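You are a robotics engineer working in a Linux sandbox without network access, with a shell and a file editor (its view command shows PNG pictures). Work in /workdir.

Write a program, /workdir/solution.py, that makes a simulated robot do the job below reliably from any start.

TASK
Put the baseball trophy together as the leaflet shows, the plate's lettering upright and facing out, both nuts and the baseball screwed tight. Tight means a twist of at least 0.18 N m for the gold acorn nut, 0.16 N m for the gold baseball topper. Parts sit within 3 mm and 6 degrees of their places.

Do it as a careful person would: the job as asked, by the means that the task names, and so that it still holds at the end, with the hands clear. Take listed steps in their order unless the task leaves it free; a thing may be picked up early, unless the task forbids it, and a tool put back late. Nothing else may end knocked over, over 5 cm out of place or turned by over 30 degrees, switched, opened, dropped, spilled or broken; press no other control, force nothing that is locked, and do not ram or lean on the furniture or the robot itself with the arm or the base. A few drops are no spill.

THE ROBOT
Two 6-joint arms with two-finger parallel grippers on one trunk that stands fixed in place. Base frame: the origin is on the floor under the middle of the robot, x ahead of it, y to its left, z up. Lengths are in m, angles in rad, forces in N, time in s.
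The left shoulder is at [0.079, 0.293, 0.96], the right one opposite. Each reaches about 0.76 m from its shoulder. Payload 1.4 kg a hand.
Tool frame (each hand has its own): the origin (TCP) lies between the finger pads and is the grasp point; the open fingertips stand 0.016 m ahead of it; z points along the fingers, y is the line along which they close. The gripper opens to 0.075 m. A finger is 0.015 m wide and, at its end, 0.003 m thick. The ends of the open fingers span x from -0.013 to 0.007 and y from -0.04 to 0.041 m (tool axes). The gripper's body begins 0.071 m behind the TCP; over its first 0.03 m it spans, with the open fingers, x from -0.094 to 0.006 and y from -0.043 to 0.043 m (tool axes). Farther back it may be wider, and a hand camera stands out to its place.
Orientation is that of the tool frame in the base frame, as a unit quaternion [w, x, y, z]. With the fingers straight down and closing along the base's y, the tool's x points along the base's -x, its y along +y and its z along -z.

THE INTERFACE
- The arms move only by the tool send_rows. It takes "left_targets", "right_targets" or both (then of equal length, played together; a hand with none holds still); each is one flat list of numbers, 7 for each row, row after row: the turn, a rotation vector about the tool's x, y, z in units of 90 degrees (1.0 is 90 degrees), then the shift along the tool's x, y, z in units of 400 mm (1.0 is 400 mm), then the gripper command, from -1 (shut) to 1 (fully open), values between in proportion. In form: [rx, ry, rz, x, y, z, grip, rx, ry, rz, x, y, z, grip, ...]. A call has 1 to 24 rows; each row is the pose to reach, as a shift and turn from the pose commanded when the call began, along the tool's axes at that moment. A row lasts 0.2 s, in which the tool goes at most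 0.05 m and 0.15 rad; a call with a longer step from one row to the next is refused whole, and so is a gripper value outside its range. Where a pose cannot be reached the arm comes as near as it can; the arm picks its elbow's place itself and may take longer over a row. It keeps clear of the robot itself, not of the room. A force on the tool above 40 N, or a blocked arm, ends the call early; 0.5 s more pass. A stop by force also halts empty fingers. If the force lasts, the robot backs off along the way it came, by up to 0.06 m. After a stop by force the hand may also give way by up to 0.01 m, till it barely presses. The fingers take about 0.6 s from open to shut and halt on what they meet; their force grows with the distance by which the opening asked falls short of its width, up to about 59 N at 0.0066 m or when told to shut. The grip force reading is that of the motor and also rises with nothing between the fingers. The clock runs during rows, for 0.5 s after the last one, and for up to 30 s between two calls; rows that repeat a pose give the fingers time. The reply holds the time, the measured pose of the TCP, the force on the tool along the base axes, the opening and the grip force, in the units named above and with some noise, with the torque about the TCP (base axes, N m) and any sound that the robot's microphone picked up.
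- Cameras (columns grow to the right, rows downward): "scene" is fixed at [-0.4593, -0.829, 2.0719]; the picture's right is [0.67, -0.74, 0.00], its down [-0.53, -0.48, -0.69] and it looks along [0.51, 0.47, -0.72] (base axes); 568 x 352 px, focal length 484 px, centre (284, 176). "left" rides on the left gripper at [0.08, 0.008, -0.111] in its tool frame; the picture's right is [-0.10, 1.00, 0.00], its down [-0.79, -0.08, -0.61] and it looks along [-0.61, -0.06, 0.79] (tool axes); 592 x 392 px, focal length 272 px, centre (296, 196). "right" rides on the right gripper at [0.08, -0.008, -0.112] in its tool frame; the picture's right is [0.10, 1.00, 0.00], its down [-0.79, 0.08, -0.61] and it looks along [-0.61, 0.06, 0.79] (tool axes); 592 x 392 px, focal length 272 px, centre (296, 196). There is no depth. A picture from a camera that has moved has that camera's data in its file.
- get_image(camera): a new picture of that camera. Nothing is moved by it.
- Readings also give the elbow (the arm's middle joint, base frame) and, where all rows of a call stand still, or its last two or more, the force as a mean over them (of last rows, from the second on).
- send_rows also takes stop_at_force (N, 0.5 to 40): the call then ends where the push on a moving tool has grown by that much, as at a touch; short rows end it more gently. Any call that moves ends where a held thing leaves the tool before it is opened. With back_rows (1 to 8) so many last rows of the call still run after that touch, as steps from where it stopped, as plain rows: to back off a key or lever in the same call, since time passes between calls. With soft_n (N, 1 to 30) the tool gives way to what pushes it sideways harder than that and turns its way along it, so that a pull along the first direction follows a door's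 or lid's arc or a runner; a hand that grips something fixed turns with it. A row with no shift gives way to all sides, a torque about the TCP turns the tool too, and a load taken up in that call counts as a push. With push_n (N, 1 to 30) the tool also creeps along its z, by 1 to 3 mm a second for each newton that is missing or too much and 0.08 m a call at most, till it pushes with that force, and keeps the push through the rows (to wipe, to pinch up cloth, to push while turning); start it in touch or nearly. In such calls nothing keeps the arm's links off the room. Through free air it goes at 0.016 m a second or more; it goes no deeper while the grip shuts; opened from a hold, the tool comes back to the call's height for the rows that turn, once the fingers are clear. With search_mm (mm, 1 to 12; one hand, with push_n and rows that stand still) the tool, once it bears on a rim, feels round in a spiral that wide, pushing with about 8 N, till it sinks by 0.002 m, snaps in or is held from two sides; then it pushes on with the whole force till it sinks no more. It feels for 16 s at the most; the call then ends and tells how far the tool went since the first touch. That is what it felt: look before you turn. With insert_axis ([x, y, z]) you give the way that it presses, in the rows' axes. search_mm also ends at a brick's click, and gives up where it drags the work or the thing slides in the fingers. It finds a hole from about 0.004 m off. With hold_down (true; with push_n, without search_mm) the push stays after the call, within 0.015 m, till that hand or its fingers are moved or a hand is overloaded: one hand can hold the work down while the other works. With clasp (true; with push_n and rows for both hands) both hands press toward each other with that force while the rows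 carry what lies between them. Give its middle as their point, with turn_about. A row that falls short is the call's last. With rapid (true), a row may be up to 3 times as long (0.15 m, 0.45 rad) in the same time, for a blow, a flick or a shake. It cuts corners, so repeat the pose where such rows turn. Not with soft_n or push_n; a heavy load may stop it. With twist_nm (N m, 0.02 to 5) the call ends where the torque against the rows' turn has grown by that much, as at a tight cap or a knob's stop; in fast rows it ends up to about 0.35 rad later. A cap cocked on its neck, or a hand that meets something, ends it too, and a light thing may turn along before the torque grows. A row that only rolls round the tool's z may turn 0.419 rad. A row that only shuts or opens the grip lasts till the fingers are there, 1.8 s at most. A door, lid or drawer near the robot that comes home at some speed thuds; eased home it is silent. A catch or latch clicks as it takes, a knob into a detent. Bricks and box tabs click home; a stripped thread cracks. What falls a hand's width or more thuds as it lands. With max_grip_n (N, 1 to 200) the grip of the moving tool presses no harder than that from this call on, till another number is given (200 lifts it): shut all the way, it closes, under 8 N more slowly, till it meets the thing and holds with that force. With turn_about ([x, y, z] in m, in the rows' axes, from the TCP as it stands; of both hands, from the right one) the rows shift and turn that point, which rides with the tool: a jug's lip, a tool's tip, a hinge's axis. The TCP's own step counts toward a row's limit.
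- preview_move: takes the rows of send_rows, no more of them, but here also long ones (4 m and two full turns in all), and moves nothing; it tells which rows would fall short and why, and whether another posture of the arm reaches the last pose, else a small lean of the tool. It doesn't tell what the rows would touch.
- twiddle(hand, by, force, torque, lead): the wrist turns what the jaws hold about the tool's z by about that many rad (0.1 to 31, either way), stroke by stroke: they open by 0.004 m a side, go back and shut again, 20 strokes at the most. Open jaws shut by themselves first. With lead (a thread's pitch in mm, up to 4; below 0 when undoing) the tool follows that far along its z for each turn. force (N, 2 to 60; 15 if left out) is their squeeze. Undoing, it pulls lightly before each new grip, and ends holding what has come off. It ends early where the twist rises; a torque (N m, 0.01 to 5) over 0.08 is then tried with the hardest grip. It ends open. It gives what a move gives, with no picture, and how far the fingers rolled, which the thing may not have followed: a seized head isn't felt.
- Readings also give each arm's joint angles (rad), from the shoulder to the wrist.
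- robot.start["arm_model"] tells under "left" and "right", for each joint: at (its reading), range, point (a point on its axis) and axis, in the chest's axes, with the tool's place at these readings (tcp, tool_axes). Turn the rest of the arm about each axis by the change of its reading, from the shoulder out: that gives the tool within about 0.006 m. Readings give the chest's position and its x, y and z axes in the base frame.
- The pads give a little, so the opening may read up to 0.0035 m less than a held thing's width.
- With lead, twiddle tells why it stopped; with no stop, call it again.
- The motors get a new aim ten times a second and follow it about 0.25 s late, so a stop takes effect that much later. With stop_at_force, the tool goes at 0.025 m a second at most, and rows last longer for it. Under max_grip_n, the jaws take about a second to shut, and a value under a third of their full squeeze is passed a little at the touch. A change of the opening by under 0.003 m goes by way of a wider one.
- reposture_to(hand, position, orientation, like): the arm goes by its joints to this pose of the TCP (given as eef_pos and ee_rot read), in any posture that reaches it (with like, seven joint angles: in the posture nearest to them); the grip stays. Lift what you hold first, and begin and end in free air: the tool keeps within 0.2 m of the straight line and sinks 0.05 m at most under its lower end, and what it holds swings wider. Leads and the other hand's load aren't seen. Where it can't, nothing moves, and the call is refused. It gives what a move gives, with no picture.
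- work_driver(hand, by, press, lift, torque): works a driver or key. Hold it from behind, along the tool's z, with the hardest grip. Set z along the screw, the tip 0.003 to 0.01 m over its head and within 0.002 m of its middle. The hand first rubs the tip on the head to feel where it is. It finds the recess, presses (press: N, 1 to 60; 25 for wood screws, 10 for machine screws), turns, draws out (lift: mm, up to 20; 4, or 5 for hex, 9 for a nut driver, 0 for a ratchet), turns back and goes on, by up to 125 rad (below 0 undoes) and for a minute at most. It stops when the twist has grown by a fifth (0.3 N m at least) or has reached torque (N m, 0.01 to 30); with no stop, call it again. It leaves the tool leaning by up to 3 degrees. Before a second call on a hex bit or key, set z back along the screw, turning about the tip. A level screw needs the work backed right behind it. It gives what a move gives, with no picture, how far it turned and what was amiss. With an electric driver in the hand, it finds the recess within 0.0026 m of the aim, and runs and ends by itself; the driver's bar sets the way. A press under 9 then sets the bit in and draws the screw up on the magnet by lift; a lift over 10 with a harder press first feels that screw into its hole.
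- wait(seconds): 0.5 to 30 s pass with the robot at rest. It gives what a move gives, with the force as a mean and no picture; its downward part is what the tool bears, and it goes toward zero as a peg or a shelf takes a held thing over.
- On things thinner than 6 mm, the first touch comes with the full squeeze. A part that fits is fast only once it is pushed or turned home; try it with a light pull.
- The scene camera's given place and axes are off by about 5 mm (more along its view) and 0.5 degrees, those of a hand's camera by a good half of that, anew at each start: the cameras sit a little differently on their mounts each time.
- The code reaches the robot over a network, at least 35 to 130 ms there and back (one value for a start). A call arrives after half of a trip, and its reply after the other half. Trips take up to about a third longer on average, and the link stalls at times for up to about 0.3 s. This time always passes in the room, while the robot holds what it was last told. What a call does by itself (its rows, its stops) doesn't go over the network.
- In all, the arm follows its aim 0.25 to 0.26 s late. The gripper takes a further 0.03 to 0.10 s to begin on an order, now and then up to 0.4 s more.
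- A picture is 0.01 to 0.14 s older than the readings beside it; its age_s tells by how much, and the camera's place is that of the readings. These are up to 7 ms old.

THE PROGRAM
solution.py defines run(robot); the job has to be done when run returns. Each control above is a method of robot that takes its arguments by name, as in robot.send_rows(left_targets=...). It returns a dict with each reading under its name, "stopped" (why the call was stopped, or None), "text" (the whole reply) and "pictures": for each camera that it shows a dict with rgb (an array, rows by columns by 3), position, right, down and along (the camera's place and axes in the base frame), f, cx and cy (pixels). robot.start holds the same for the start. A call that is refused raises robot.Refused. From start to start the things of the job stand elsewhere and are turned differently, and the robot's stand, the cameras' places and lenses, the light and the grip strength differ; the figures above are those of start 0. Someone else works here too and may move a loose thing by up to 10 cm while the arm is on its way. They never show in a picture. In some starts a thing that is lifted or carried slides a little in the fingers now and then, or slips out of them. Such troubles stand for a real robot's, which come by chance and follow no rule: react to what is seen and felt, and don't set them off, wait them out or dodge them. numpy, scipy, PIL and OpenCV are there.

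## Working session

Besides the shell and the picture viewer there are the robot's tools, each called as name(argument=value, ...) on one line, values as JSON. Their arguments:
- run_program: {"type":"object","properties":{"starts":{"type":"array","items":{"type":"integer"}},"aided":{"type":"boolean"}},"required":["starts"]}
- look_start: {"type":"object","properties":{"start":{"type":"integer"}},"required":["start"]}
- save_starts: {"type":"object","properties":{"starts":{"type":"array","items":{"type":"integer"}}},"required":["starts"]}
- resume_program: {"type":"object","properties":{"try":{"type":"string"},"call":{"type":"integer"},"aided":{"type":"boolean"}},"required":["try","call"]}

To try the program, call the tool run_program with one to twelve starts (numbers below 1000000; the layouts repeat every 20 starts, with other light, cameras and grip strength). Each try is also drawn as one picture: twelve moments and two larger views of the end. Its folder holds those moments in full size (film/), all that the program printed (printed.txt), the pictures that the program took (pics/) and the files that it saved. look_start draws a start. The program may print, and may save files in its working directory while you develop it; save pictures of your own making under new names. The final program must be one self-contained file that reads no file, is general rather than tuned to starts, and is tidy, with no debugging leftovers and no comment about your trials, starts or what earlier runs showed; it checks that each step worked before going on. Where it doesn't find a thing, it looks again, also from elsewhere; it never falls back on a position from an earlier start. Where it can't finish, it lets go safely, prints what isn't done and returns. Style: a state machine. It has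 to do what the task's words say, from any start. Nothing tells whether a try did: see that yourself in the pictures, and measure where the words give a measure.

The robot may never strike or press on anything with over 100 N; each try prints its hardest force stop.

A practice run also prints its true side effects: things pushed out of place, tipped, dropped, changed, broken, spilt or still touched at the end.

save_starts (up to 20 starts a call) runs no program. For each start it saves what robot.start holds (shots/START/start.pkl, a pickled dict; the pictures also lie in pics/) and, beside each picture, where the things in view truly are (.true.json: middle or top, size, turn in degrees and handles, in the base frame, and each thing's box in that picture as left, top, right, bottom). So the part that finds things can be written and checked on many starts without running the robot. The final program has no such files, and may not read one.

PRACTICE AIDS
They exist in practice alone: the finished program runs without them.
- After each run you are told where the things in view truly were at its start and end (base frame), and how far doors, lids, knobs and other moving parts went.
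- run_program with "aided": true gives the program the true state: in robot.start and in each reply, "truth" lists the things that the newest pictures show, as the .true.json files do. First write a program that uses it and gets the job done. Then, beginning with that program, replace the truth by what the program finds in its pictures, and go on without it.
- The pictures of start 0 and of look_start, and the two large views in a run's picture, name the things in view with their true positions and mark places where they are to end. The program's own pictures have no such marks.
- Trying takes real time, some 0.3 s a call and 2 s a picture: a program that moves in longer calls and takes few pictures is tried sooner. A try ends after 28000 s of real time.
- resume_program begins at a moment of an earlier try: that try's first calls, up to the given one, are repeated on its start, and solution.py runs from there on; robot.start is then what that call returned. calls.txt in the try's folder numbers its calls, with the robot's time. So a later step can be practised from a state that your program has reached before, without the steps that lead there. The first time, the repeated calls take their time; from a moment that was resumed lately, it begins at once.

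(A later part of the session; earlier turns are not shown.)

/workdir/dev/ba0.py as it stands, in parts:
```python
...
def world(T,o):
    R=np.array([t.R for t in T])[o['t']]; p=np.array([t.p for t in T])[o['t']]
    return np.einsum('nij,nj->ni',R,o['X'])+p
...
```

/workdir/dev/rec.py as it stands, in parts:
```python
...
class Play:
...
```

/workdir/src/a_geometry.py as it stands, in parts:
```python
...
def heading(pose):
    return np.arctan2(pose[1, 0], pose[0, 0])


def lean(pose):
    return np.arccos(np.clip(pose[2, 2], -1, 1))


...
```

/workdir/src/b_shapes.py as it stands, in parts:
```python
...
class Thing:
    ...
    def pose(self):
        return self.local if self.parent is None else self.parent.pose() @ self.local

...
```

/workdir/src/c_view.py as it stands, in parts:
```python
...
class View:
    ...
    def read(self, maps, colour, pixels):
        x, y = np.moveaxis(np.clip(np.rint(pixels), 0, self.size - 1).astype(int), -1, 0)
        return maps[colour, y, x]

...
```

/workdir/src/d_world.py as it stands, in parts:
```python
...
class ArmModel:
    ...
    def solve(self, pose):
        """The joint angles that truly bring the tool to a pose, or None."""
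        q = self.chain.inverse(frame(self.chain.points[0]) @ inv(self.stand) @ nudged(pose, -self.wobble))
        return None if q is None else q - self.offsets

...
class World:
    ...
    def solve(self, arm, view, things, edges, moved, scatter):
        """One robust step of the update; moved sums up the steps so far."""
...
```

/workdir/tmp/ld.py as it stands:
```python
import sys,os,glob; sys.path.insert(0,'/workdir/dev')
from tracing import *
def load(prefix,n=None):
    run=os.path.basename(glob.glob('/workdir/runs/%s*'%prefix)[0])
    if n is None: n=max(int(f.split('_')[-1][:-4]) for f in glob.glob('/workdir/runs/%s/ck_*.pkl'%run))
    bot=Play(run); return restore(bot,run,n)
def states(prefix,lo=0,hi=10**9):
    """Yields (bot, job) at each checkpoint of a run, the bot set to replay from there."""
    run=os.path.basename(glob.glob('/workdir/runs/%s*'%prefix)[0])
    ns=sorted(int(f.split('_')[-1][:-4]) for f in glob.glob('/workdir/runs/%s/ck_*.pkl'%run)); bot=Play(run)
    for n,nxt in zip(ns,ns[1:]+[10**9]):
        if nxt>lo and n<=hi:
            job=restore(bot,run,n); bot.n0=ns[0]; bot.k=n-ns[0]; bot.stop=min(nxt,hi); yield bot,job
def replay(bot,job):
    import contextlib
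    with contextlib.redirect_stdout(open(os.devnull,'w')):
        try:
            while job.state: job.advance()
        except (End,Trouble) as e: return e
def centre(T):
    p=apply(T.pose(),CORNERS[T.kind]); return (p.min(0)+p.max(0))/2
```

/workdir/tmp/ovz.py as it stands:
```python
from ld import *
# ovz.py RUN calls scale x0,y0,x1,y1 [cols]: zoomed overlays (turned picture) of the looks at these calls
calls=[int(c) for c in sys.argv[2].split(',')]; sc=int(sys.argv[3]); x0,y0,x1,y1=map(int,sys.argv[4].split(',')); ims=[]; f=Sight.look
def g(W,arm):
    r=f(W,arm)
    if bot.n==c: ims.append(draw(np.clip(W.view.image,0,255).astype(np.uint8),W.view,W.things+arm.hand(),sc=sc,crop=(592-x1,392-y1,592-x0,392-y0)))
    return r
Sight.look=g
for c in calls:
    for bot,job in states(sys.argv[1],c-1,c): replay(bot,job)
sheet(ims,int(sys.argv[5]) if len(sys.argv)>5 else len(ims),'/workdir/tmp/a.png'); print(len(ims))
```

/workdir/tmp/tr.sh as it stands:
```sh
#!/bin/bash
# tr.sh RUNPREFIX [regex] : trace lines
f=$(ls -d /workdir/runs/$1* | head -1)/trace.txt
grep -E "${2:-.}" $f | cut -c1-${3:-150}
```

```bash
cd /workdir; d=runs/028_start16; for n in 22 179 206 577 634 723 767 829; do echo -n "$n $(stat -c %y $d/ck_$n.pkl | cut -c12-19) $(grep "^$n " $d/calls.txt | cut -d' ' -f2); "; done; echo; tmp/tr.sh 028_start16 'tighten|stroke|torque|  !|seat' 60 | tail -n +7 | sed 's/send_rows stopped in//; s/(right hand).*//' | tr '\n' ';' | sed 's/ *torque//g; s/  */ /g' | cut -c1-4200
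```

```text
22 18:53:11 42.0; 179 18:59:06 324.1; 206 19:00:50 375.7; 577 19:31:58 899.4; 634 19:34:24 1001.5; 723 19:43:51 1263.3; 767 19:45:39 1352.9; 829 19:51:44 1536.8; 
 seat [ -0.4 0.6 5.5 -2. -12.1 -0. ];== 206 tighten; stroke [-0.6 0.7 6. ] 0.03; ! 220 row 5 ; 0.04; -0.03; 0.02; -0.02; 0.03; 0.03; 0.0; -0.02; 0.02; 0.05; -0.01; 0.03; 0.0; 0.0; 0.01; 0.03; 0.03; -0.01; -0.01; 0.05; 0.03; 0.02; 0.04; 0.02; 0.02; 0.02; 0.02; 0.02; 0.02; 0.04; 0.04; 0.05; 0.0; 0.02; 0.04; 0.07; -0.01; 0.08; 0.03; 0.01; -0.02; -0.01; -0.02; 0.02; -0.03; 0.04; 0.01; 0.04; 0.03; 0.01; 0.06; 0.01; 0.04; 0.01; 0.04; 0.0; 0.0; 0.02; -0.02; 0.01; -0.01; 0.04; 0.01; 0.02; 0.06; 0.03; -0.02; 0.06; -0.01; 0.02; -0.03; 0.05; 0.03; -0.02; 0.0; 0.02; 0.03; 0.01; 0.02; 0.05; 0.0; 0.01; 0.03; 0.0; 0.03; 0.01; 0.08; 0.0; 0.05; stroke [-0.6 0.6 5.4] 0.03; stroke [-0.7 0.6 4.8] 0.05; stroke [-0.7 0.7 4.3] 0.05; ! 330 row 4 ; -0.02; -0.02; -0.01; 0.01; 0.03; -0.03; -0.01; 0.0; -0.04; 0.02; 0.0; 0.04; 0.0; 0.02; 0.04; 0.02; -0.01; 0.01; 0.0; -0.02; 0.05; -0.03; -0.02; 0.03; -0.02; 0.02; 0.01; 0.04; 0.02; 0.03; 0.03; 0.02; 0.02; 0.04; 0.03; 0.05; 0.07; 0.02; -0.03; 0.03; 0.03; -0.02; 0.0; 0.01; -0.01; -0.03; 0.04; -0.01; 0.02; -0.03; 0.01; 0.02; 0.01; 0.02; 0.03; 0.05; 0.05; 0.03; 0.03; 0.01; 0.0; 0.02; 0.02; -0.03; 0.01; -0.02; -0.01; 0.05; 0.07; 0.01; -0.02; 0.01; 0.03; 0.01; 0.01; 0.01; 0.05; 0.04; 0.0; 0.05; 0.03; -0.04; 0.04; 0.04; 0.02; 0.06; -0.03; 0.05; 0.04; 0.0; stroke [-0.7 0.6 3.7] 0.05; stroke [-0.8 0.7 3.2] 0.05; stroke [-0.8 0.7 2.5] 0.01; stroke [-0.8 0.7 1.9] 0.1; ! 448 row 4 ; 0.0; -0.03; 0.01; -0.04; -0.02; -0.02; -0.03; -0.01; 0.01; 0.01; 0.04; 0.03; -0.01; 0.03; -0.03; 0.05; 0.03; 0.0; 0.04; 0.05; 0.03; 0.01; 0.03; 0.02; 0.01; 0.06; 0.01; -0.01; 0.02; -0.02; 0.01; 0.02; 0.04; 0.0;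 -0.02; 0.01; 0.03; 0.02; -0.01; 0.02; 0.03; -0.03; -0.03; 0.02; -0.02; 0.01; 0.02; 0.06; 0.01; -0.02; 0.05; 0.02; 0.0; 0.0; -0.02; 0.01; 0.06; 0.0; 0.01; 0.01; -0.04; -0.03; 0.03; 0.02; -0.03; 0.0; 0.02; 0.06; 0.02; 0.01; 0.03; -0.02; 0.04; -0.01; -0.04; 0.01; 0.02; 0.05; -0.03; -0.04; 0.05; 0.01; 0.02; 0.01; -0.02; -0.02; 0.0; 0.02; 0.04; stroke [-0.8 0.7 1.2] 0.1; ! 544 row 5 ; 0.01; 0.03; 0.01; -0.02; 0.0; 0.04; -0.03; 0.02; 0.05; 0.03; 0.09; 0.04; 0.08; 0.06; 0.08; 0.09; 0.15; 0.17; 0.1; 0.18; 0.17; 0.13; 0.22; 0.23; 0.21; 0.28; 0.3; 0.37; 0.37; stroke [-0.8 0.7 0.4] 0.1; seat [-0.7 0.5 0.7]; seat [ -0.9 0.3 5.3 -9.3 -14.8 -0. ];== 634 tighten; stroke [-1.3 0.3 5.4] 0.04; stroke [-1.2 0.4 4.5] 0.03; stroke [-1.3 0.4 3.9] 0.02; stroke [-1.4 0.4 3.2] 0.03; stroke [-1.4 0.4 2.7] 0.08; stroke [-1.4 0.4 2.2] 0.06; stroke [-1.4 0.4 1.8] 0.03; stroke [-1.4 0.4 1.1] 0.09; stroke [-1.4 0.4 0.4] 0.05; ! 704 row 7 ; 0.12; 0.1; 0.12; 0.16; 0.16; 0.18; 0.16; 0.23; 0.24; 0.28; 0.26; 0.36; 0.34; 0.4; 0.44; stroke [-1.5 0.4 -0.2] 0.05; seat [-1.2 0.1 0.1]; seat [ -0.5 0. 3.5 8.6 -23. -0.1];== 767 tighten; stroke [-0.5 -0. 2.9] 0.05; stroke [-0.5 -0.1 2.2] 0.08; stroke [-0.5 -0.1 1.6] 0.04; stroke [-0.5 -0.1 1.1] 0.03; stroke [-0.5 -0.1 0.3] 0.05; ! 810 row 16 ; 0.18; 0.26; 0.26; 0.25; stroke [-0.5 -0.1 -0.4] 0.05; ! 821 row 2 ; 0.25; 0.33; 0.51; 0.73; stroke [-0.4 -0.1 -0.7] 0.05;== 832 tighten;== 837 tighten;== 842 tighten;
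```

```bash
cd /workdir/tmp; python3 ovz.py 028_start4 292,294 2 80,60,480,392; cd ..; tmp/tr.sh 028_start0 'fetch|Trouble|  !' 110 | head -24
```

```text
2
== 22 fetch slab right [ 0.48 -0.27] tilt 0 ferry [ 0.48 -0.46]
== 39 fetch base right [ 0.57 -0.02] tilt 30 haul [ 0.38 -0.2 ]
  ! 69 send_rows None {'heard': 'thud, thud'}
== 72 fetch plate left [0.49 0.2 ] tilt 30 mount [ 0.35 -0.19]
== 147 fetch ring right [ 0.64 -0.2 ] tilt 33 ferry [ 0.5  -0.26]
== 167 fetch ring right [ 0.5  -0.26] tilt 0 mount [ 0.39 -0.13]
== 186 fetch ring left [0.58 0.16] tilt 15 ferry [ 0.42 -0.04]
Trouble: the ring is not where it should be
== 197 fetch ring left [0.63 0.24] tilt 25 ferry [ 0.42 -0.04]
== 214 fetch ring right [ 0.42 -0.04] tilt 0 mount [ 0.38 -0.26]
== 237 fetch column right [ 0.4  -0.41] tilt 0 mount [ 0.39 -0.13]
== 264 fetch column right [0.38 0.02] tilt 0 mount [ 0.38 -0.26]
== 285 fetch slab right [ 0.48 -0.46] tilt 0 mount [ 0.39 -0.2 ]
Trouble: the nut is out of reach
Trouble: the nut is out of reach
Trouble: the nut is out of reach
Trouble: the right arm cannot reach that far
```

View /workdir/tmp/a.png

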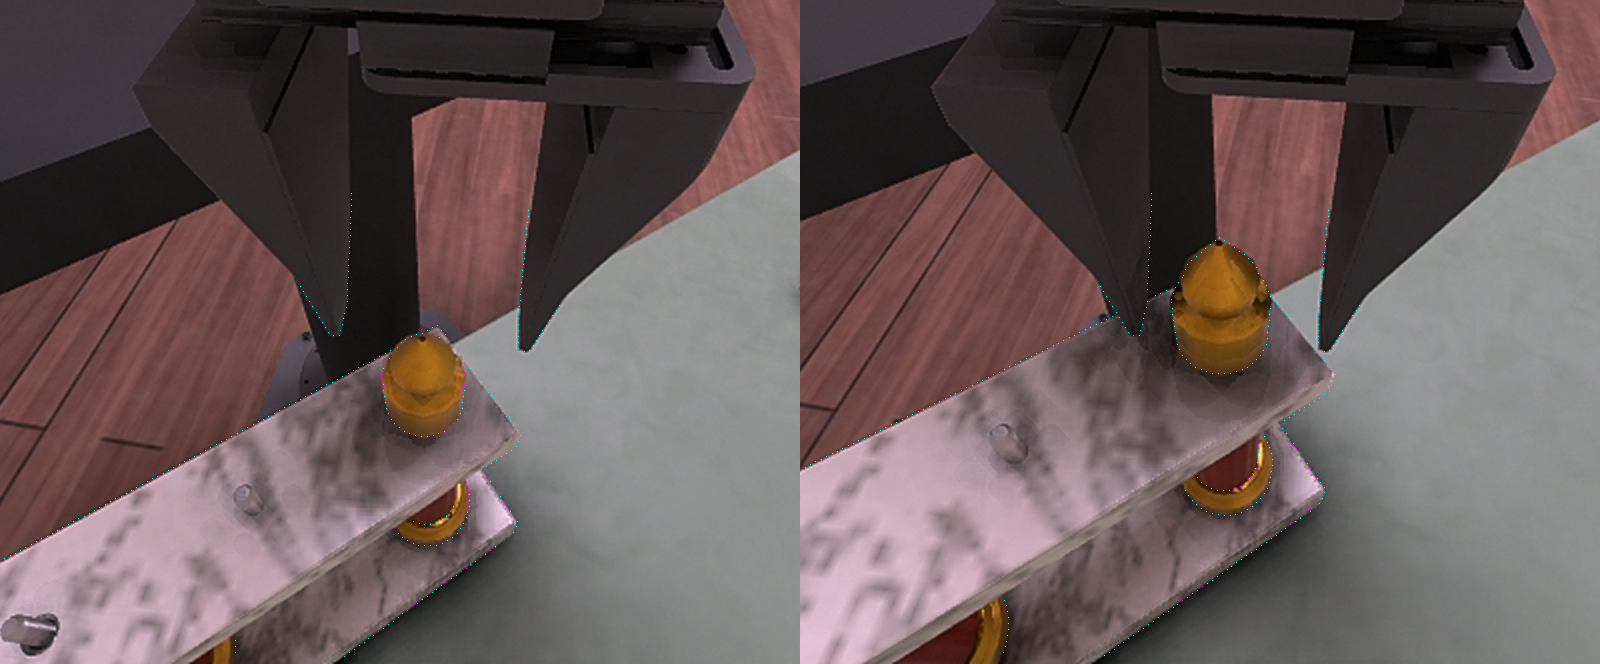

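```bash
cd /workdir; cat >> tmp/ld.py <<'E'
def report(prefix,n=None):
    job=load(prefix,n); run=os.path.basename(glob.glob('/workdir/runs/%s*'%prefix)[0]); bot=Play(run); seen={}
    first=min(int(f.split('_')[-1][:-4]) for f in glob.glob('/workdir/runs/%s/ck_*.pkl'%run))
    for T in job.world.things:
        print(T.kind,np.round(centre(T),3),'yaw %.0f lean %.0f'%(heading(T.pose())/DEG,lean(T.pose())/DEG),getattr(T.parent,'kind',getattr(T.parent,'side','')),'doubted'*T.doubted)
    return job
E
cd tmp; python3 -c "
from ld import *
report('028_start0',22); print(); report('028_start0',39)" | awk 'NR<12 || /nut|base/'; ./tr.sh 028_start0 'look' 130 | head -22;  ./tr.sh 028_start0 '' 130 | sed -n '/== 72 fetch/,/== 147/p' | grep -E 'align|short|grip|seat' | tr '\n' ';' | sed 's/  */ /g' | cut -c1-1800
```

```text
3 look r ba0.83 bl0.94 co1.00 ri1.00 ri0.96 nu1.00 nu0.48 pl0.00 
5 look r ba0.83 bl0.87 ri1.00 ri1.00 nu0.37 pl0.55 
7 look r ba0.94 co1.00 sl0.99 co0.92 pl0.00 
9 look r ba0.90 co1.00 sl0.96 co0.90 pl0.00 
11 look r ba0.47 ri1.00 sl0.99 co1.00 pl0.00 
14 look l ba0.88 bl0.92 co1.00 ri1.00 nu0.97 nu0.42 sl1.00 co1.00 pl0.00 
16 look l ba0.87 pl0.62 co1.00 ri1.00 ri1.00 nu1.00 nu0.32 
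18 look l ba0.99 bl0.85 co1.00 ri1.00 nu0.33 sl1.00 co1.00 pl0.00 
20 look l ba0.90 bl1.00 co0.98 nu1.00 pl0.00 
22 look l pl1.00 ri1.00 nu1.00 nu0.25 to1.00 
25 look r ba0.84 ri1.00 sl0.86 to0.92 pl0.00 
27 look r ba0.87 sl0.73 pl0.00 
32 look r ba0.81 sl0.63 to1.00 pl0.00 | held [-2.4  0.  28.3] [  1.    0.6 119.1]
34 look r sl0.97 pl0.00 | held [-2.3  0.  28.2] [ 0.5  0.9 59.8]
39 look r sl0.99 pl0.00 
43 look r ba0.64 bl0.88 co0.84 nu0.97 to0.93 pl0.00 
45 look r ba0.50 co1.00 nu0.97 to0.91 pl0.00 
52 look r ba0.66 co0.92 to0.97 pl0.00 | held [ 17.3 -29.7  37.5] [ -0.8   0.7 -91.9]
54 look r ba0.66 co0.95 to0.94 pl0.11 | held [ 17.2 -29.7  37.5] [ -1.    0.7 -91.3]
56 look r ba0.67 co0.91 pl0.04 | held [ 17.  -29.7  37.6] [ -1.    0.6 -91.7]
58 look r ba0.68 co0.85 ri0.91 pl0.00 | held [ 16.9 -29.7  37.6] [ -0.9   0.6 -91.9]
60 look r ba0.68 ri0.96 pl0.00 | held [ 16.8 -29.7  37.7] [ -0.9   0.7 -92. ]
82 grip gap 2.1 59.2; align [ 0.2 -0.4 7.2] [-1.2 0.7 -0.4]; align [ 0. -0.1 -0.8] [0. 0.1 0.1]; short 4.7; align [ 2.4 -6.3 4.6] [-0.8 -0.6 0.1]; align [ 2.7 -4. 5.6] [-0.6 -0.4 0.2]; align [-0.5 0.9 -1.5] [-0.1 0.2 -0.2]; align [ 2.1 -0.1 1.1] [-0.3 -0.1 0.2]; short 5.3; align [ 0.1 2.3 -6.3] [ 0. 0.2 -0.3]; align [ 1.6 -0.8 3.1] [-0.4 -0.1 -0. ]; align [ 1. -0.7 2.4] [-0.4 -0.1 -0.2]; align [ 0.1 0.9 -2.8] [0.2 0. 0. ]; short 6.2; align [3. 0.8 4.1] [-1. -0.1 -0.1]; align [-1.6 2.1 -2.2] [ 0.3 0.3 -0.2]; align [-0.1 3.9 -4.6] [0.4 0.3 0.2]; align [ 1.3 0.6 -0.7] [-0.2 -0. 0.1]; short 0.6; short 2.3;145 grip gap 27.0 0.0; seat [-0. 0.1 -0. 0.1 -1.2 -8.3];Traceback (most recent call last):
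  File "<string>", line 3, in <module>
    report('028_start0',22); print(); report('028_start0',39)
    ~~~~~~^^^^^^^^^^^^^^^^^
  File "/workdir/tmp/ld.py", line 26, in report
    print(T.kind,np.round(centre(T),3),'yaw %.0f lean %.0f'%(heading(T.pose())/DEG,lean(T.pose())/DEG),getattr(T.parent,'kind',getattr(T.parent,'side','')),'doubted'*T.doubted)
                                                                                                                                                            ~~~~~~~~~^~~~~~~~~~
TypeError: can't multiply sequence by non-int of type 'numpy.bool'
```

```bash
cd /workdir/tmp; sed -i "s/'doubted'\*T.doubted/'doubted'*bool(T.doubted)/" ld.py; python3 -c "
from ld import *
report('028_start0',22); j=load('028_start0',147); print(j.plan.arm.q, j.plan.arm.solve(j.plan.goal@inv(inv(j.plan.tool)@load('028_start0',72).thing.pose())))"; ./tr.sh 028_start0 '' 130 | sed -n '/== 72 fetch/,/== 147/p' | grep -E 'settle|follow' | sed -n '5,20p'; python3 ovz.py 028_start0 3 2 0,0,592,392
```

```text
base [ 0.57 -0.02  0.8 ] yaw -93 lean 0  
block [0.49 0.2  0.73] yaw -95 lean 0  
plate [0.49 0.2  0.74] yaw -96 lean 0 block 
column [0.37 0.02 0.76] yaw -0 lean 0  
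ring [ 0.64 -0.2   0.73] yaw -0 lean 0  
ring [0.57 0.16 0.73] yaw -0 lean 0  
nut [0.54 0.29 0.74] yaw 0 lean 0  
nut [0.65 0.18 0.74] yaw -0 lean 0  doubted
slab [ 0.48 -0.27  0.73] yaw 119 lean 0  
column [ 0.4  -0.41  0.76] yaw 0 lean 0  
topper [0.66 0.19 0.76] yaw -0 lean 0  
[-0.83  0.15  1.57  1.31  1.56  0.01] None
81 follow l err [-1.1 -1.1 -0.2] [ 0.1  0.2 -0.1] trim [0 0 0 0 0 0] F [-1.  1.  2.]
83 follow l err [-1.9 -1.5 -1.1] [-0.1  0.3 -0.2] trim [0 0 0 0 0 0] F [-0.  0. -2.]
86 follow l err [ -0.7  -1.  -10. ] [ 0.6 -0.1  0.3] trim [0 0 0 0 0 0] F [  7. -10.   1.]
90 settle l err [0.7 0.4 0.2] [-0.1 -0.3 -0.1] trim [-7  1 -3  3 -3 -5] F [ 1. -1.  1.]
92 follow l err [0.2 1.9 4.7] [0.2 0.  0. ] trim [-7  1 -3  3 -3 -5] F [ 2. -1.  4.]
93 follow l err [-1.1  4.1 -5.4] [1.  0.4 0.1] trim [-7  1 -3  3 -3 -5] F [-0.  2. -2.]
97 settle l err [-1.3  4.  -5.9] [ 0.6  0.4 -0.2] trim [ -4   1 -19   7  -3   0] F [0. 1. 1.]
101 settle l err [ 1.8 -0.3  1.2] [ 0.  -0.2  0.3] trim [ 0  1 -4 -1 -4  0] F [ 1. -1.  1.]
105 settle l err [-1.1  0.4 -1.2] [ 0.2  0.1 -0.2] trim [-1 -2 -3 -2 -2  2] F [ 0. -0.  1.]
109 settle l err [-1.   1.1 -1.9] [ 0.3 -0.1 -0. ] trim [ 0  0 -5  3 -1  2] F [-1.  2.  1.]
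110 follow l err [-0.7 -0.5  5.3] [-0.  -0.2  0.2] trim [ 0  0 -5  3 -1  2] F [1. 1. 3.]
111 follow l err [ 0.6 -2.3  6.1] [-0.  -0.2  0.2] trim [ 0  0 -5  3 -1  2] F [-1.  3. -1.]
115 settle l err [-0.4  1.  -3. ] [ 0.4  0.1 -0. ] trim [-2 -8  2 -5 -4  2] F [ 1. -1.  0.]
119 settle l err [-0.1  1.  -2.3] [0.3 0.1 0.3] trim [-2 -6  2 -2 -4 -4] F [ 2. -2.  1.]
123 settle l err [1.1 0.  2.5] [-0.3 -0.1  0. ] trim [  0   3 -18  12  -1   0] F [ 2. -1.  1.]
126 settle l err [ 0.1 -0.1  0.8] [ 0.4  0.2 -0.1] trim [  1   6 -23  14   0   0] F [-1.  3.  0.]
1
```

View /workdir/tmp/a.png

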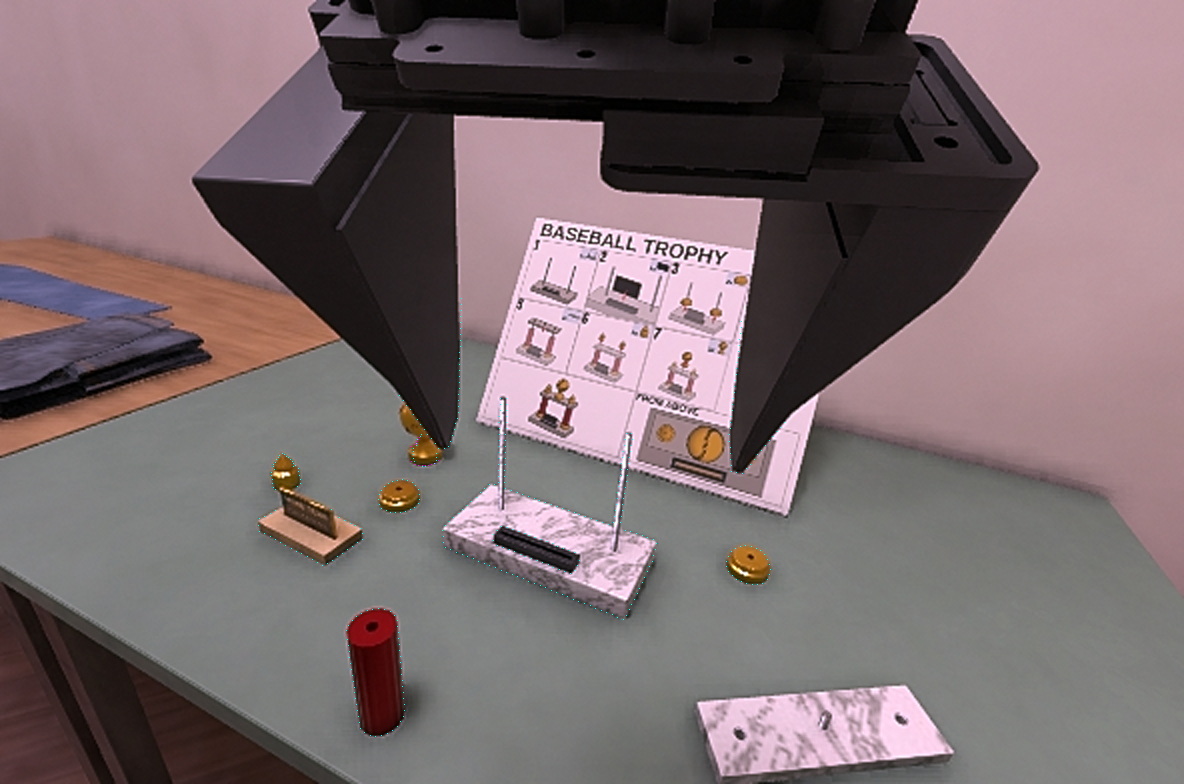

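```bash
cd /workdir/tmp; cat > t20.py <<'E'
from ld import *
for s in (0,4,5,16):
    bot=Play('028_start%d'%s); tr=open('/workdir/runs/028_start%d/trace.txt'%s).read().split('\n'); out=[]; mount=False
    for l in tr:
        if l.startswith('=='): mount='mount'==l.split()[-1]; n=0; out.append([]) if mount else None
        if mount and ' settle ' in l:
            k=int(l.split()[0]); side={'l':'left','r':'right'}[l.split()[2]]; out[-1].append((side[0],bot.log[k][2][side+'_joint angles'][3]))
        if mount and 'short' in l and out[-1]: out[-1].append(('s',float(l.split()[-1])))
    print(s,' | '.join('%s q2=%.2f n=%d %s'%(o[0][0],o[0][1],sum(x[0]!='s' for x in o),[x[1] for x in o if x[0]=='s']) for o in out if o))
bot=Play('028_start16')
for k in range(767,845):
    n,a,r=bot.log[k]
    if n=='get_image': print(k,[(t['name'][-6:],t['centre'],t['yaw']) for t in r['truth'] if 'topper' in t['name'] or 'trophy base' in t['name']])
    elif k>808 and k<830: print(k,n[:4],'q5',r['right_joint angles'][6],'M',r['right_moment'][2],'F',r['right_force'],r['right_finger_gap'],r.get('heard',''))
E
python3 t20.py
```

```text
0 l q2=0.99 n=13 [4.7, 5.3, 6.2, 0.6, 2.3] | r q2=1.39 n=1 [-0.7, 0.6] | r q2=1.63 n=1 [-1.4, 0.2] | r q2=1.28 n=2 [0.3, 2.4] | r q2=1.49 n=1 [-1.0, 3.7] | r q2=1.51 n=1 [-3.0, 2.3]
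4 l q2=0.99 n=5 [5.0, 2.3, 1.3] | r q2=1.57 n=1 [-0.0, 0.4] | r q2=1.78 n=2 [0.5, 0.3] | r q2=1.41 n=1 [-1.7, 2.0] | r q2=1.66 n=1 [-1.3, 2.3] | r q2=1.67 n=1 [-1.1, 2.3] | r q2=1.55 n=1 [0.4, 3.9]
5 r q2=2.33 n=4 [-0.8, 3.9] | r q2=1.26 n=2 [-1.3, -0.6] | r q2=1.72 n=1 [0.3, -0.2] | r q2=1.15 n=2 [-0.3, 2.8] | r q2=1.58 n=1 [-1.5, 4.0] | r q2=1.53 n=3 [0.3, 2.3] | r q2=1.28 n=1 [-0.6, 4.1]
16 l q2=0.99 n=1 [-2.3, 2.3] | r q2=1.48 n=3 [-0.1, -0.2] | r q2=1.60 n=1 [0.1, 0.1] | r q2=1.33 n=1 [-1.2, 2.4] | r q2=1.48 n=1 [-0.8, 2.3] | r q2=1.55 n=1 [-1.0, 2.1] | r q2=1.47 n=2 [1.7, 4.1] | r q2=1.60 n=3 [3.5, 4.2, 0.6, 2.4] | r q2=1.42 n=1 [-0.2, 0.8]
767 [('topper', [0.384, -0.198, 0.904], 129.0), ('y base', [0.375, -0.199, 0.796], -83.0)]
770 [('topper', [0.384, -0.198, 0.904], 129.0), ('y base', [0.375, -0.199, 0.796], -83.0)]
772 [('topper', [0.384, -0.198, 0.904], 129.0), ('y base', [0.375, -0.199, 0.796], -83.0)]
779 [('topper', [0.384, -0.197, 0.904], -94.0), ('y base', [0.374, -0.199, 0.796], -83.0)]
786 [('topper', [0.384, -0.197, 0.903], 42.0), ('y base', [0.374, -0.199, 0.796], -83.0)]
793 [('topper', [0.384, -0.197, 0.902], 179.0), ('y base', [0.374, -0.199, 0.796], -83.0)]
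800 [('topper', [0.384, -0.197, 0.902], -45.0), ('y base', [0.374, -0.199, 0.796], -83.0)]
807 [('topper', [0.384, -0.197, 0.901], 92.0), ('y base', [0.374, -0.199, 0.796], -83.0)]
809 send q5 0.328 M 0.03 F [3.3, -0.1, 0.9] 0.0521 
810 send q5 1.669 M -0.17 F [0.1, 0.0, 0.0] 0.0521 
811 repo q5 1.672 M -0.02 F [-0.1, -0.8, 1.0] 0.0521 
812 send q5 1.682 M 0.23 F [-4.3, -3.6, -0.6] 0.0521 
813 send q5 1.717 M 0.31 F [3.3, -2.7, 1.0] 0.0521 
814 send q5 1.761 M 0.31 F [2.8, -2.6, 0.3] 0.0521 
815 send q5 1.801 M 0.3 F [2.4, -1.9, 1.3] 0.0521 
816 send q5 1.834 M 0.03 F [3.5, 0.4, 0.2] 0.0748 
817 send q5 -0.353 M -0.04 F [2.9, 0.8, 0.9] 0.0748 
818 send q5 -1.836 M 0.0 F [2.8, 1.1, 0.7] 0.0748 
819 [('topper', [0.384, -0.197, 0.9], -131.0), ('y base', [0.374, -0.198, 0.796], -83.0)]
820 send q5 -1.836 M 0.02 F [-1.2, 0.9, 1.0] 0.0524 
821 send q5 -1.806 M -0.3 F [1.6, 2.8, 2.0] 0.0524 
822 repo q5 -1.803 M 0.06 F [-1.1, -0.2, 0.7] 0.0524 
823 send q5 -1.782 M 0.3 F [-4.9, -3.3, 0.2] 0.0524 
824 send q5 -1.756 M 0.38 F [-4.7, -2.9, 0.1] 0.0524 
825 send q5 -1.733 M 0.56 F [-1.7, -1.1, 1.5] 0.0524 
826 send q5 -1.716 M 0.78 F [-4.8, -2.6, 0.2] 0.0524 
827 send q5 -1.648 M 0.03 F [-3.6, -0.7, -0.4] 0.0747 
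828 send q5 -1.651 M 0.0 F [-0.1, 0.1, -1.5] 0.0747 
829 [('topper', [0.376, -0.195, 0.9], -137.0), ('y base', [0.367, -0.195, 0.796], -89.0)]
832 [('topper', [0.376, -0.195, 0.9], -137.0), ('y base', [0.367, -0.195, 0.796], -89.0)]
834 [('topper', [0.376, -0.195, 0.9], -137.0), ('y base', [0.367, -0.195, 0.796], -89.0)]
837 [('topper', [0.376, -0.195, 0.9], -137.0), ('y base', [0.367, -0.195, 0.796], -89.0)]
839 [('topper', [0.376, -0.195, 0.9], -137.0), ('y base', [0.367, -0.195, 0.796], -89.0)]
842 [('topper', [0.376, -0.195, 0.9], -137.0), ('y base', [0.367, -0.195, 0.796], -89.0)]
844 [('topper', [0.376, -0.195, 0.9], -137.0), ('y base', [0.367, -0.195, 0.796], -89.0)]
```

```bash
cd /workdir/tmp; cat > t20.py <<'E'
from ld import *
bot=Play('028_start16')
for k in list(range(807,830))+list(range(702,712)):
    n,a,r=bot.log[k]
    if n!='get_image': print(k,n[:4],r['time_s'],np.round(np.array(r['right_eef_pos'])*1000,1),np.round(r['right_joint angles'],3)[[0,1,3,4,5,6]].tolist(),r['right_moment'],len(a.get('right_targets',[]))//7)
E
python3 t20.py
```

```text
808 send 1496.2 [ 384.4 -197.5  915.9] [0.426, 0.258, 1.785, 1.126, 1.56, -1.841] [-0.06, -0.05, -0.01] 3
809 send 1506.0 [ 387.  -199.1  916.6] [0.257, 0.471, 1.496, 1.197, 1.567, 0.328] [0.38, -0.13, 0.03] 24
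810 send 1510.1 [ 384.2 -199.5  915.3] [0.178, 0.278, 1.765, 1.122, 1.583, 1.669] [-0.11, 0.15, -0.17] 17
811 repo 1510.9 [ 384.5 -199.8  915.3] [0.176, 0.278, 1.765, 1.121, 1.583, 1.672] [-0.05, 0.12, -0.02] 0
812 send 1511.9 [ 384.3 -198.2  915.2] [0.18, 0.283, 1.759, 1.127, 1.581, 1.682] [0.17, -0.31, 0.23] 2
813 send 1512.9 [ 384.3 -198.3  915.4] [0.182, 0.278, 1.766, 1.127, 1.583, 1.717] [0.13, -0.32, 0.31] 2
814 send 1514.0 [ 384.  -198.3  915.3] [0.183, 0.271, 1.775, 1.126, 1.585, 1.761] [0.15, -0.32, 0.31] 2
815 send 1515.0 [ 383.8 -198.3  915.2] [0.185, 0.264, 1.784, 1.124, 1.585, 1.801] [0.07, -0.34, 0.3] 2
816 send 1516.4 [ 383.1 -195.3  915.2] [0.188, 0.26, 1.789, 1.124, 1.573, 1.834] [-0.04, -0.02, 0.03] 3
817 send 1521.9 [ 384.8 -193.8  915.8] [0.354, 0.471, 1.499, 1.196, 1.56, -0.353] [-0.01, -0.03, -0.04] 24
818 send 1525.9 [ 385.4 -196.5  915.4] [0.426, 0.262, 1.784, 1.122, 1.557, -1.836] [0.0, 0.04, 0.0] 17
820 send 1527.8 [ 384.7 -197.1  915.4] [0.424, 0.26, 1.785, 1.124, 1.557, -1.836] [0.09, -0.27, 0.02] 3
821 send 1528.8 [ 382.7 -195.5  916. ] [0.433, 0.271, 1.77, 1.143, 1.555, -1.806] [0.05, -0.17, -0.3] 24
822 repo 1529.7 [ 382.2 -195.3  915.9] [0.433, 0.272, 1.768, 1.143, 1.555, -1.803] [0.11, -0.26, 0.06] 0
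823 send 1530.7 [ 382.7 -195.   915.9] [0.435, 0.276, 1.763, 1.145, 1.557, -1.782] [0.22, -0.18, 0.3] 2
824 send 1531.7 [ 383.3 -194.9  915.9] [0.436, 0.283, 1.754, 1.148, 1.559, -1.756] [0.2, -0.14, 0.38] 2
825 send 1532.7 [ 383.4 -195.1  916.1] [0.436, 0.291, 1.744, 1.155, 1.559, -1.733] [0.25, -0.16, 0.56] 2
826 send 1533.7 [ 382.9 -194.9  916.2] [0.438, 0.295, 1.738, 1.159, 1.559, -1.716] [0.25, -0.14, 0.78] 2
827 send 1535.1 [ 384.2 -194.8  914.3] [0.438, 0.305, 1.733, 1.145, 1.56, -1.648] [0.08, 0.07, 0.03] 3
828 send 1536.7 [ 382.5 -193.1  955.1] [0.442, 0.272, 1.611, 1.295, 1.555, -1.651] [-0.03, -0.05, 0.0] 5
703 send 1241.2 [ 392.2 -257.9  875. ] [0.25, 0.291, 1.913, 0.972, 1.564, -1.84] [-0.1, -0.03, -0.01] 3
704 send 1244.2 [ 393.7 -257.2  875.8] [0.251, 0.387, 1.784, 1.009, 1.566, -1.281] [-0.16, -0.35, -0.09] 24
705 repo 1245.0 [ 393.4 -257.   875.7] [0.251, 0.387, 1.784, 1.009, 1.566, -1.279] [-0.01, -0.34, 0.05] 0
706 send 1246.0 [ 393.8 -257.7  875.5] [0.25, 0.396, 1.772, 1.016, 1.569, -1.248] [0.13, -0.26, 0.17] 2
707 send 1247.0 [ 393.4 -257.8  875.8] [0.25, 0.398, 1.77, 1.014, 1.571, -1.213] [0.06, -0.08, 0.15] 2
708 send 1248.0 [ 393.3 -258.   875.7] [0.248, 0.403, 1.763, 1.018, 1.571, -1.182] [0.08, -0.36, 0.17] 2
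709 send 1249.0 [ 393.7 -258.2  875.8] [0.244, 0.41, 1.754, 1.019, 1.571, -1.141] [-0.17, -0.29, 0.2] 2
710 send 1250.1 [ 393.9 -258.1  875.9] [0.243, 0.415, 1.747, 1.021, 1.573, -1.105] [0.02, 0.0, 0.2] 2
711 send 1251.1 [ 393.9 -258.2  875.9] [0.241, 0.419, 1.742, 1.021, 1.573, -1.077] [-0.03, 0.14, 0.23] 2
```

```bash
cd /workdir/tmp; cat > t20.py <<'E'
from ld import *
out=[]; f=Arm.read
def g(arm,r):
    x=f(arm,r); out.append('%d lag %s way %s q2 %.2f'%(bot.n,np.round((arm.aim-arm.q)*1000).astype(int),arm.way.astype(int),arm.q[2])); return x
Arm.read=g
for bot,job in states('028_start0',84,128): replay(bot,job)
print('\n'.join(out[:26])); print(np.round(LAG*1000))
E
python3 t20.py
```

```text
85 lag [  2 -24  54 -21   2   7] way [ 1  1  1 -1  1  1] q2 0.43
86 lag [ 2 -9 17  2  0  1] way [ 1  1  1 -1  1  1] q2 0.97
88 lag [ 1 13  4  1  3  0] way [ 1  1  1 -1  1  1] q2 0.99
89 lag [ 0 15  7 -4  7  2] way [ 1  1  1 -1  1  1] q2 0.98
90 lag [ 1 18  0  1  4  6] way [ 1  1  1 -1  1  1] q2 0.99
92 lag [  2  24   8 -19   5   4] way [ 1  1  1 -1  1  1] q2 1.00
93 lag [  2 -18 -16   2   4   3] way [ 1 -1 -1  1  1  1] q2 0.99
95 lag [ 5 15 10 -8 10  3] way [ 1  1  1 -1  1  1] q2 0.96
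96 lag [ 1 15 -4 -1  2  4] way [ 1  1  1 -1  1  1] q2 0.98
97 lag [  3  13 -17   2   7   8] way [ 1  1  1 -1  1  1] q2 0.98
99 lag [ 4 16  0 -7  7  9] way [ 1  1  1 -1  1  1] q2 0.95
100 lag [ 6 16  3 -6  8  8] way [ 1  1  1 -1  1  1] q2 0.95
101 lag [ 6 14  8 -9  3  6] way [ 1  1  1 -1  1  1] q2 0.95
103 lag [ 5 14 -1  0  9  9] way [ 1  1  1 -1  1  1] q2 0.96
104 lag [ 6 12  9 -9  6  6] way [ 1  1  1 -1  1  1] q2 0.95
105 lag [  4  10   6 -10   7  10] way [ 1  1  1 -1  1  1] q2 0.96
107 lag [ 6 13  3 -2  8  9] way [ 1  1  1 -1  1  1] q2 0.96
108 lag [ 7 12 13 -6 12  8] way [ 1  1  1 -1  1  1] q2 0.95
109 lag [ 5 13  1 -2  6  9] way [ 1  1  1 -1  1  1] q2 0.96
110 lag [  3  23   6 -12   3   4] way [ 1  1  1 -1  1  1] q2 0.97
111 lag [  3 -15  14 -12   3   5] way [ 1 -1 -1  1  1  1] q2 0.93
113 lag [ 3  9  1 -6  4  2] way [ 1  1  1 -1  1  1] q2 0.95
114 lag [  5   8  15 -12   7  10] way [ 1  1  1 -1  1  1] q2 0.94
115 lag [  4   3  12 -12   5   9] way [ 1  1  1 -1  1  1] q2 0.95
117 lag [ 4 15 -2  1  6  7] way [ 1  1  1 -1  1  1] q2 0.96
118 lag [  4   8  16 -12   9   4] way [ 1  1  1 -1  1  1] q2 0.93
[ 8. 14.  9.  7. 10.  7.]
```

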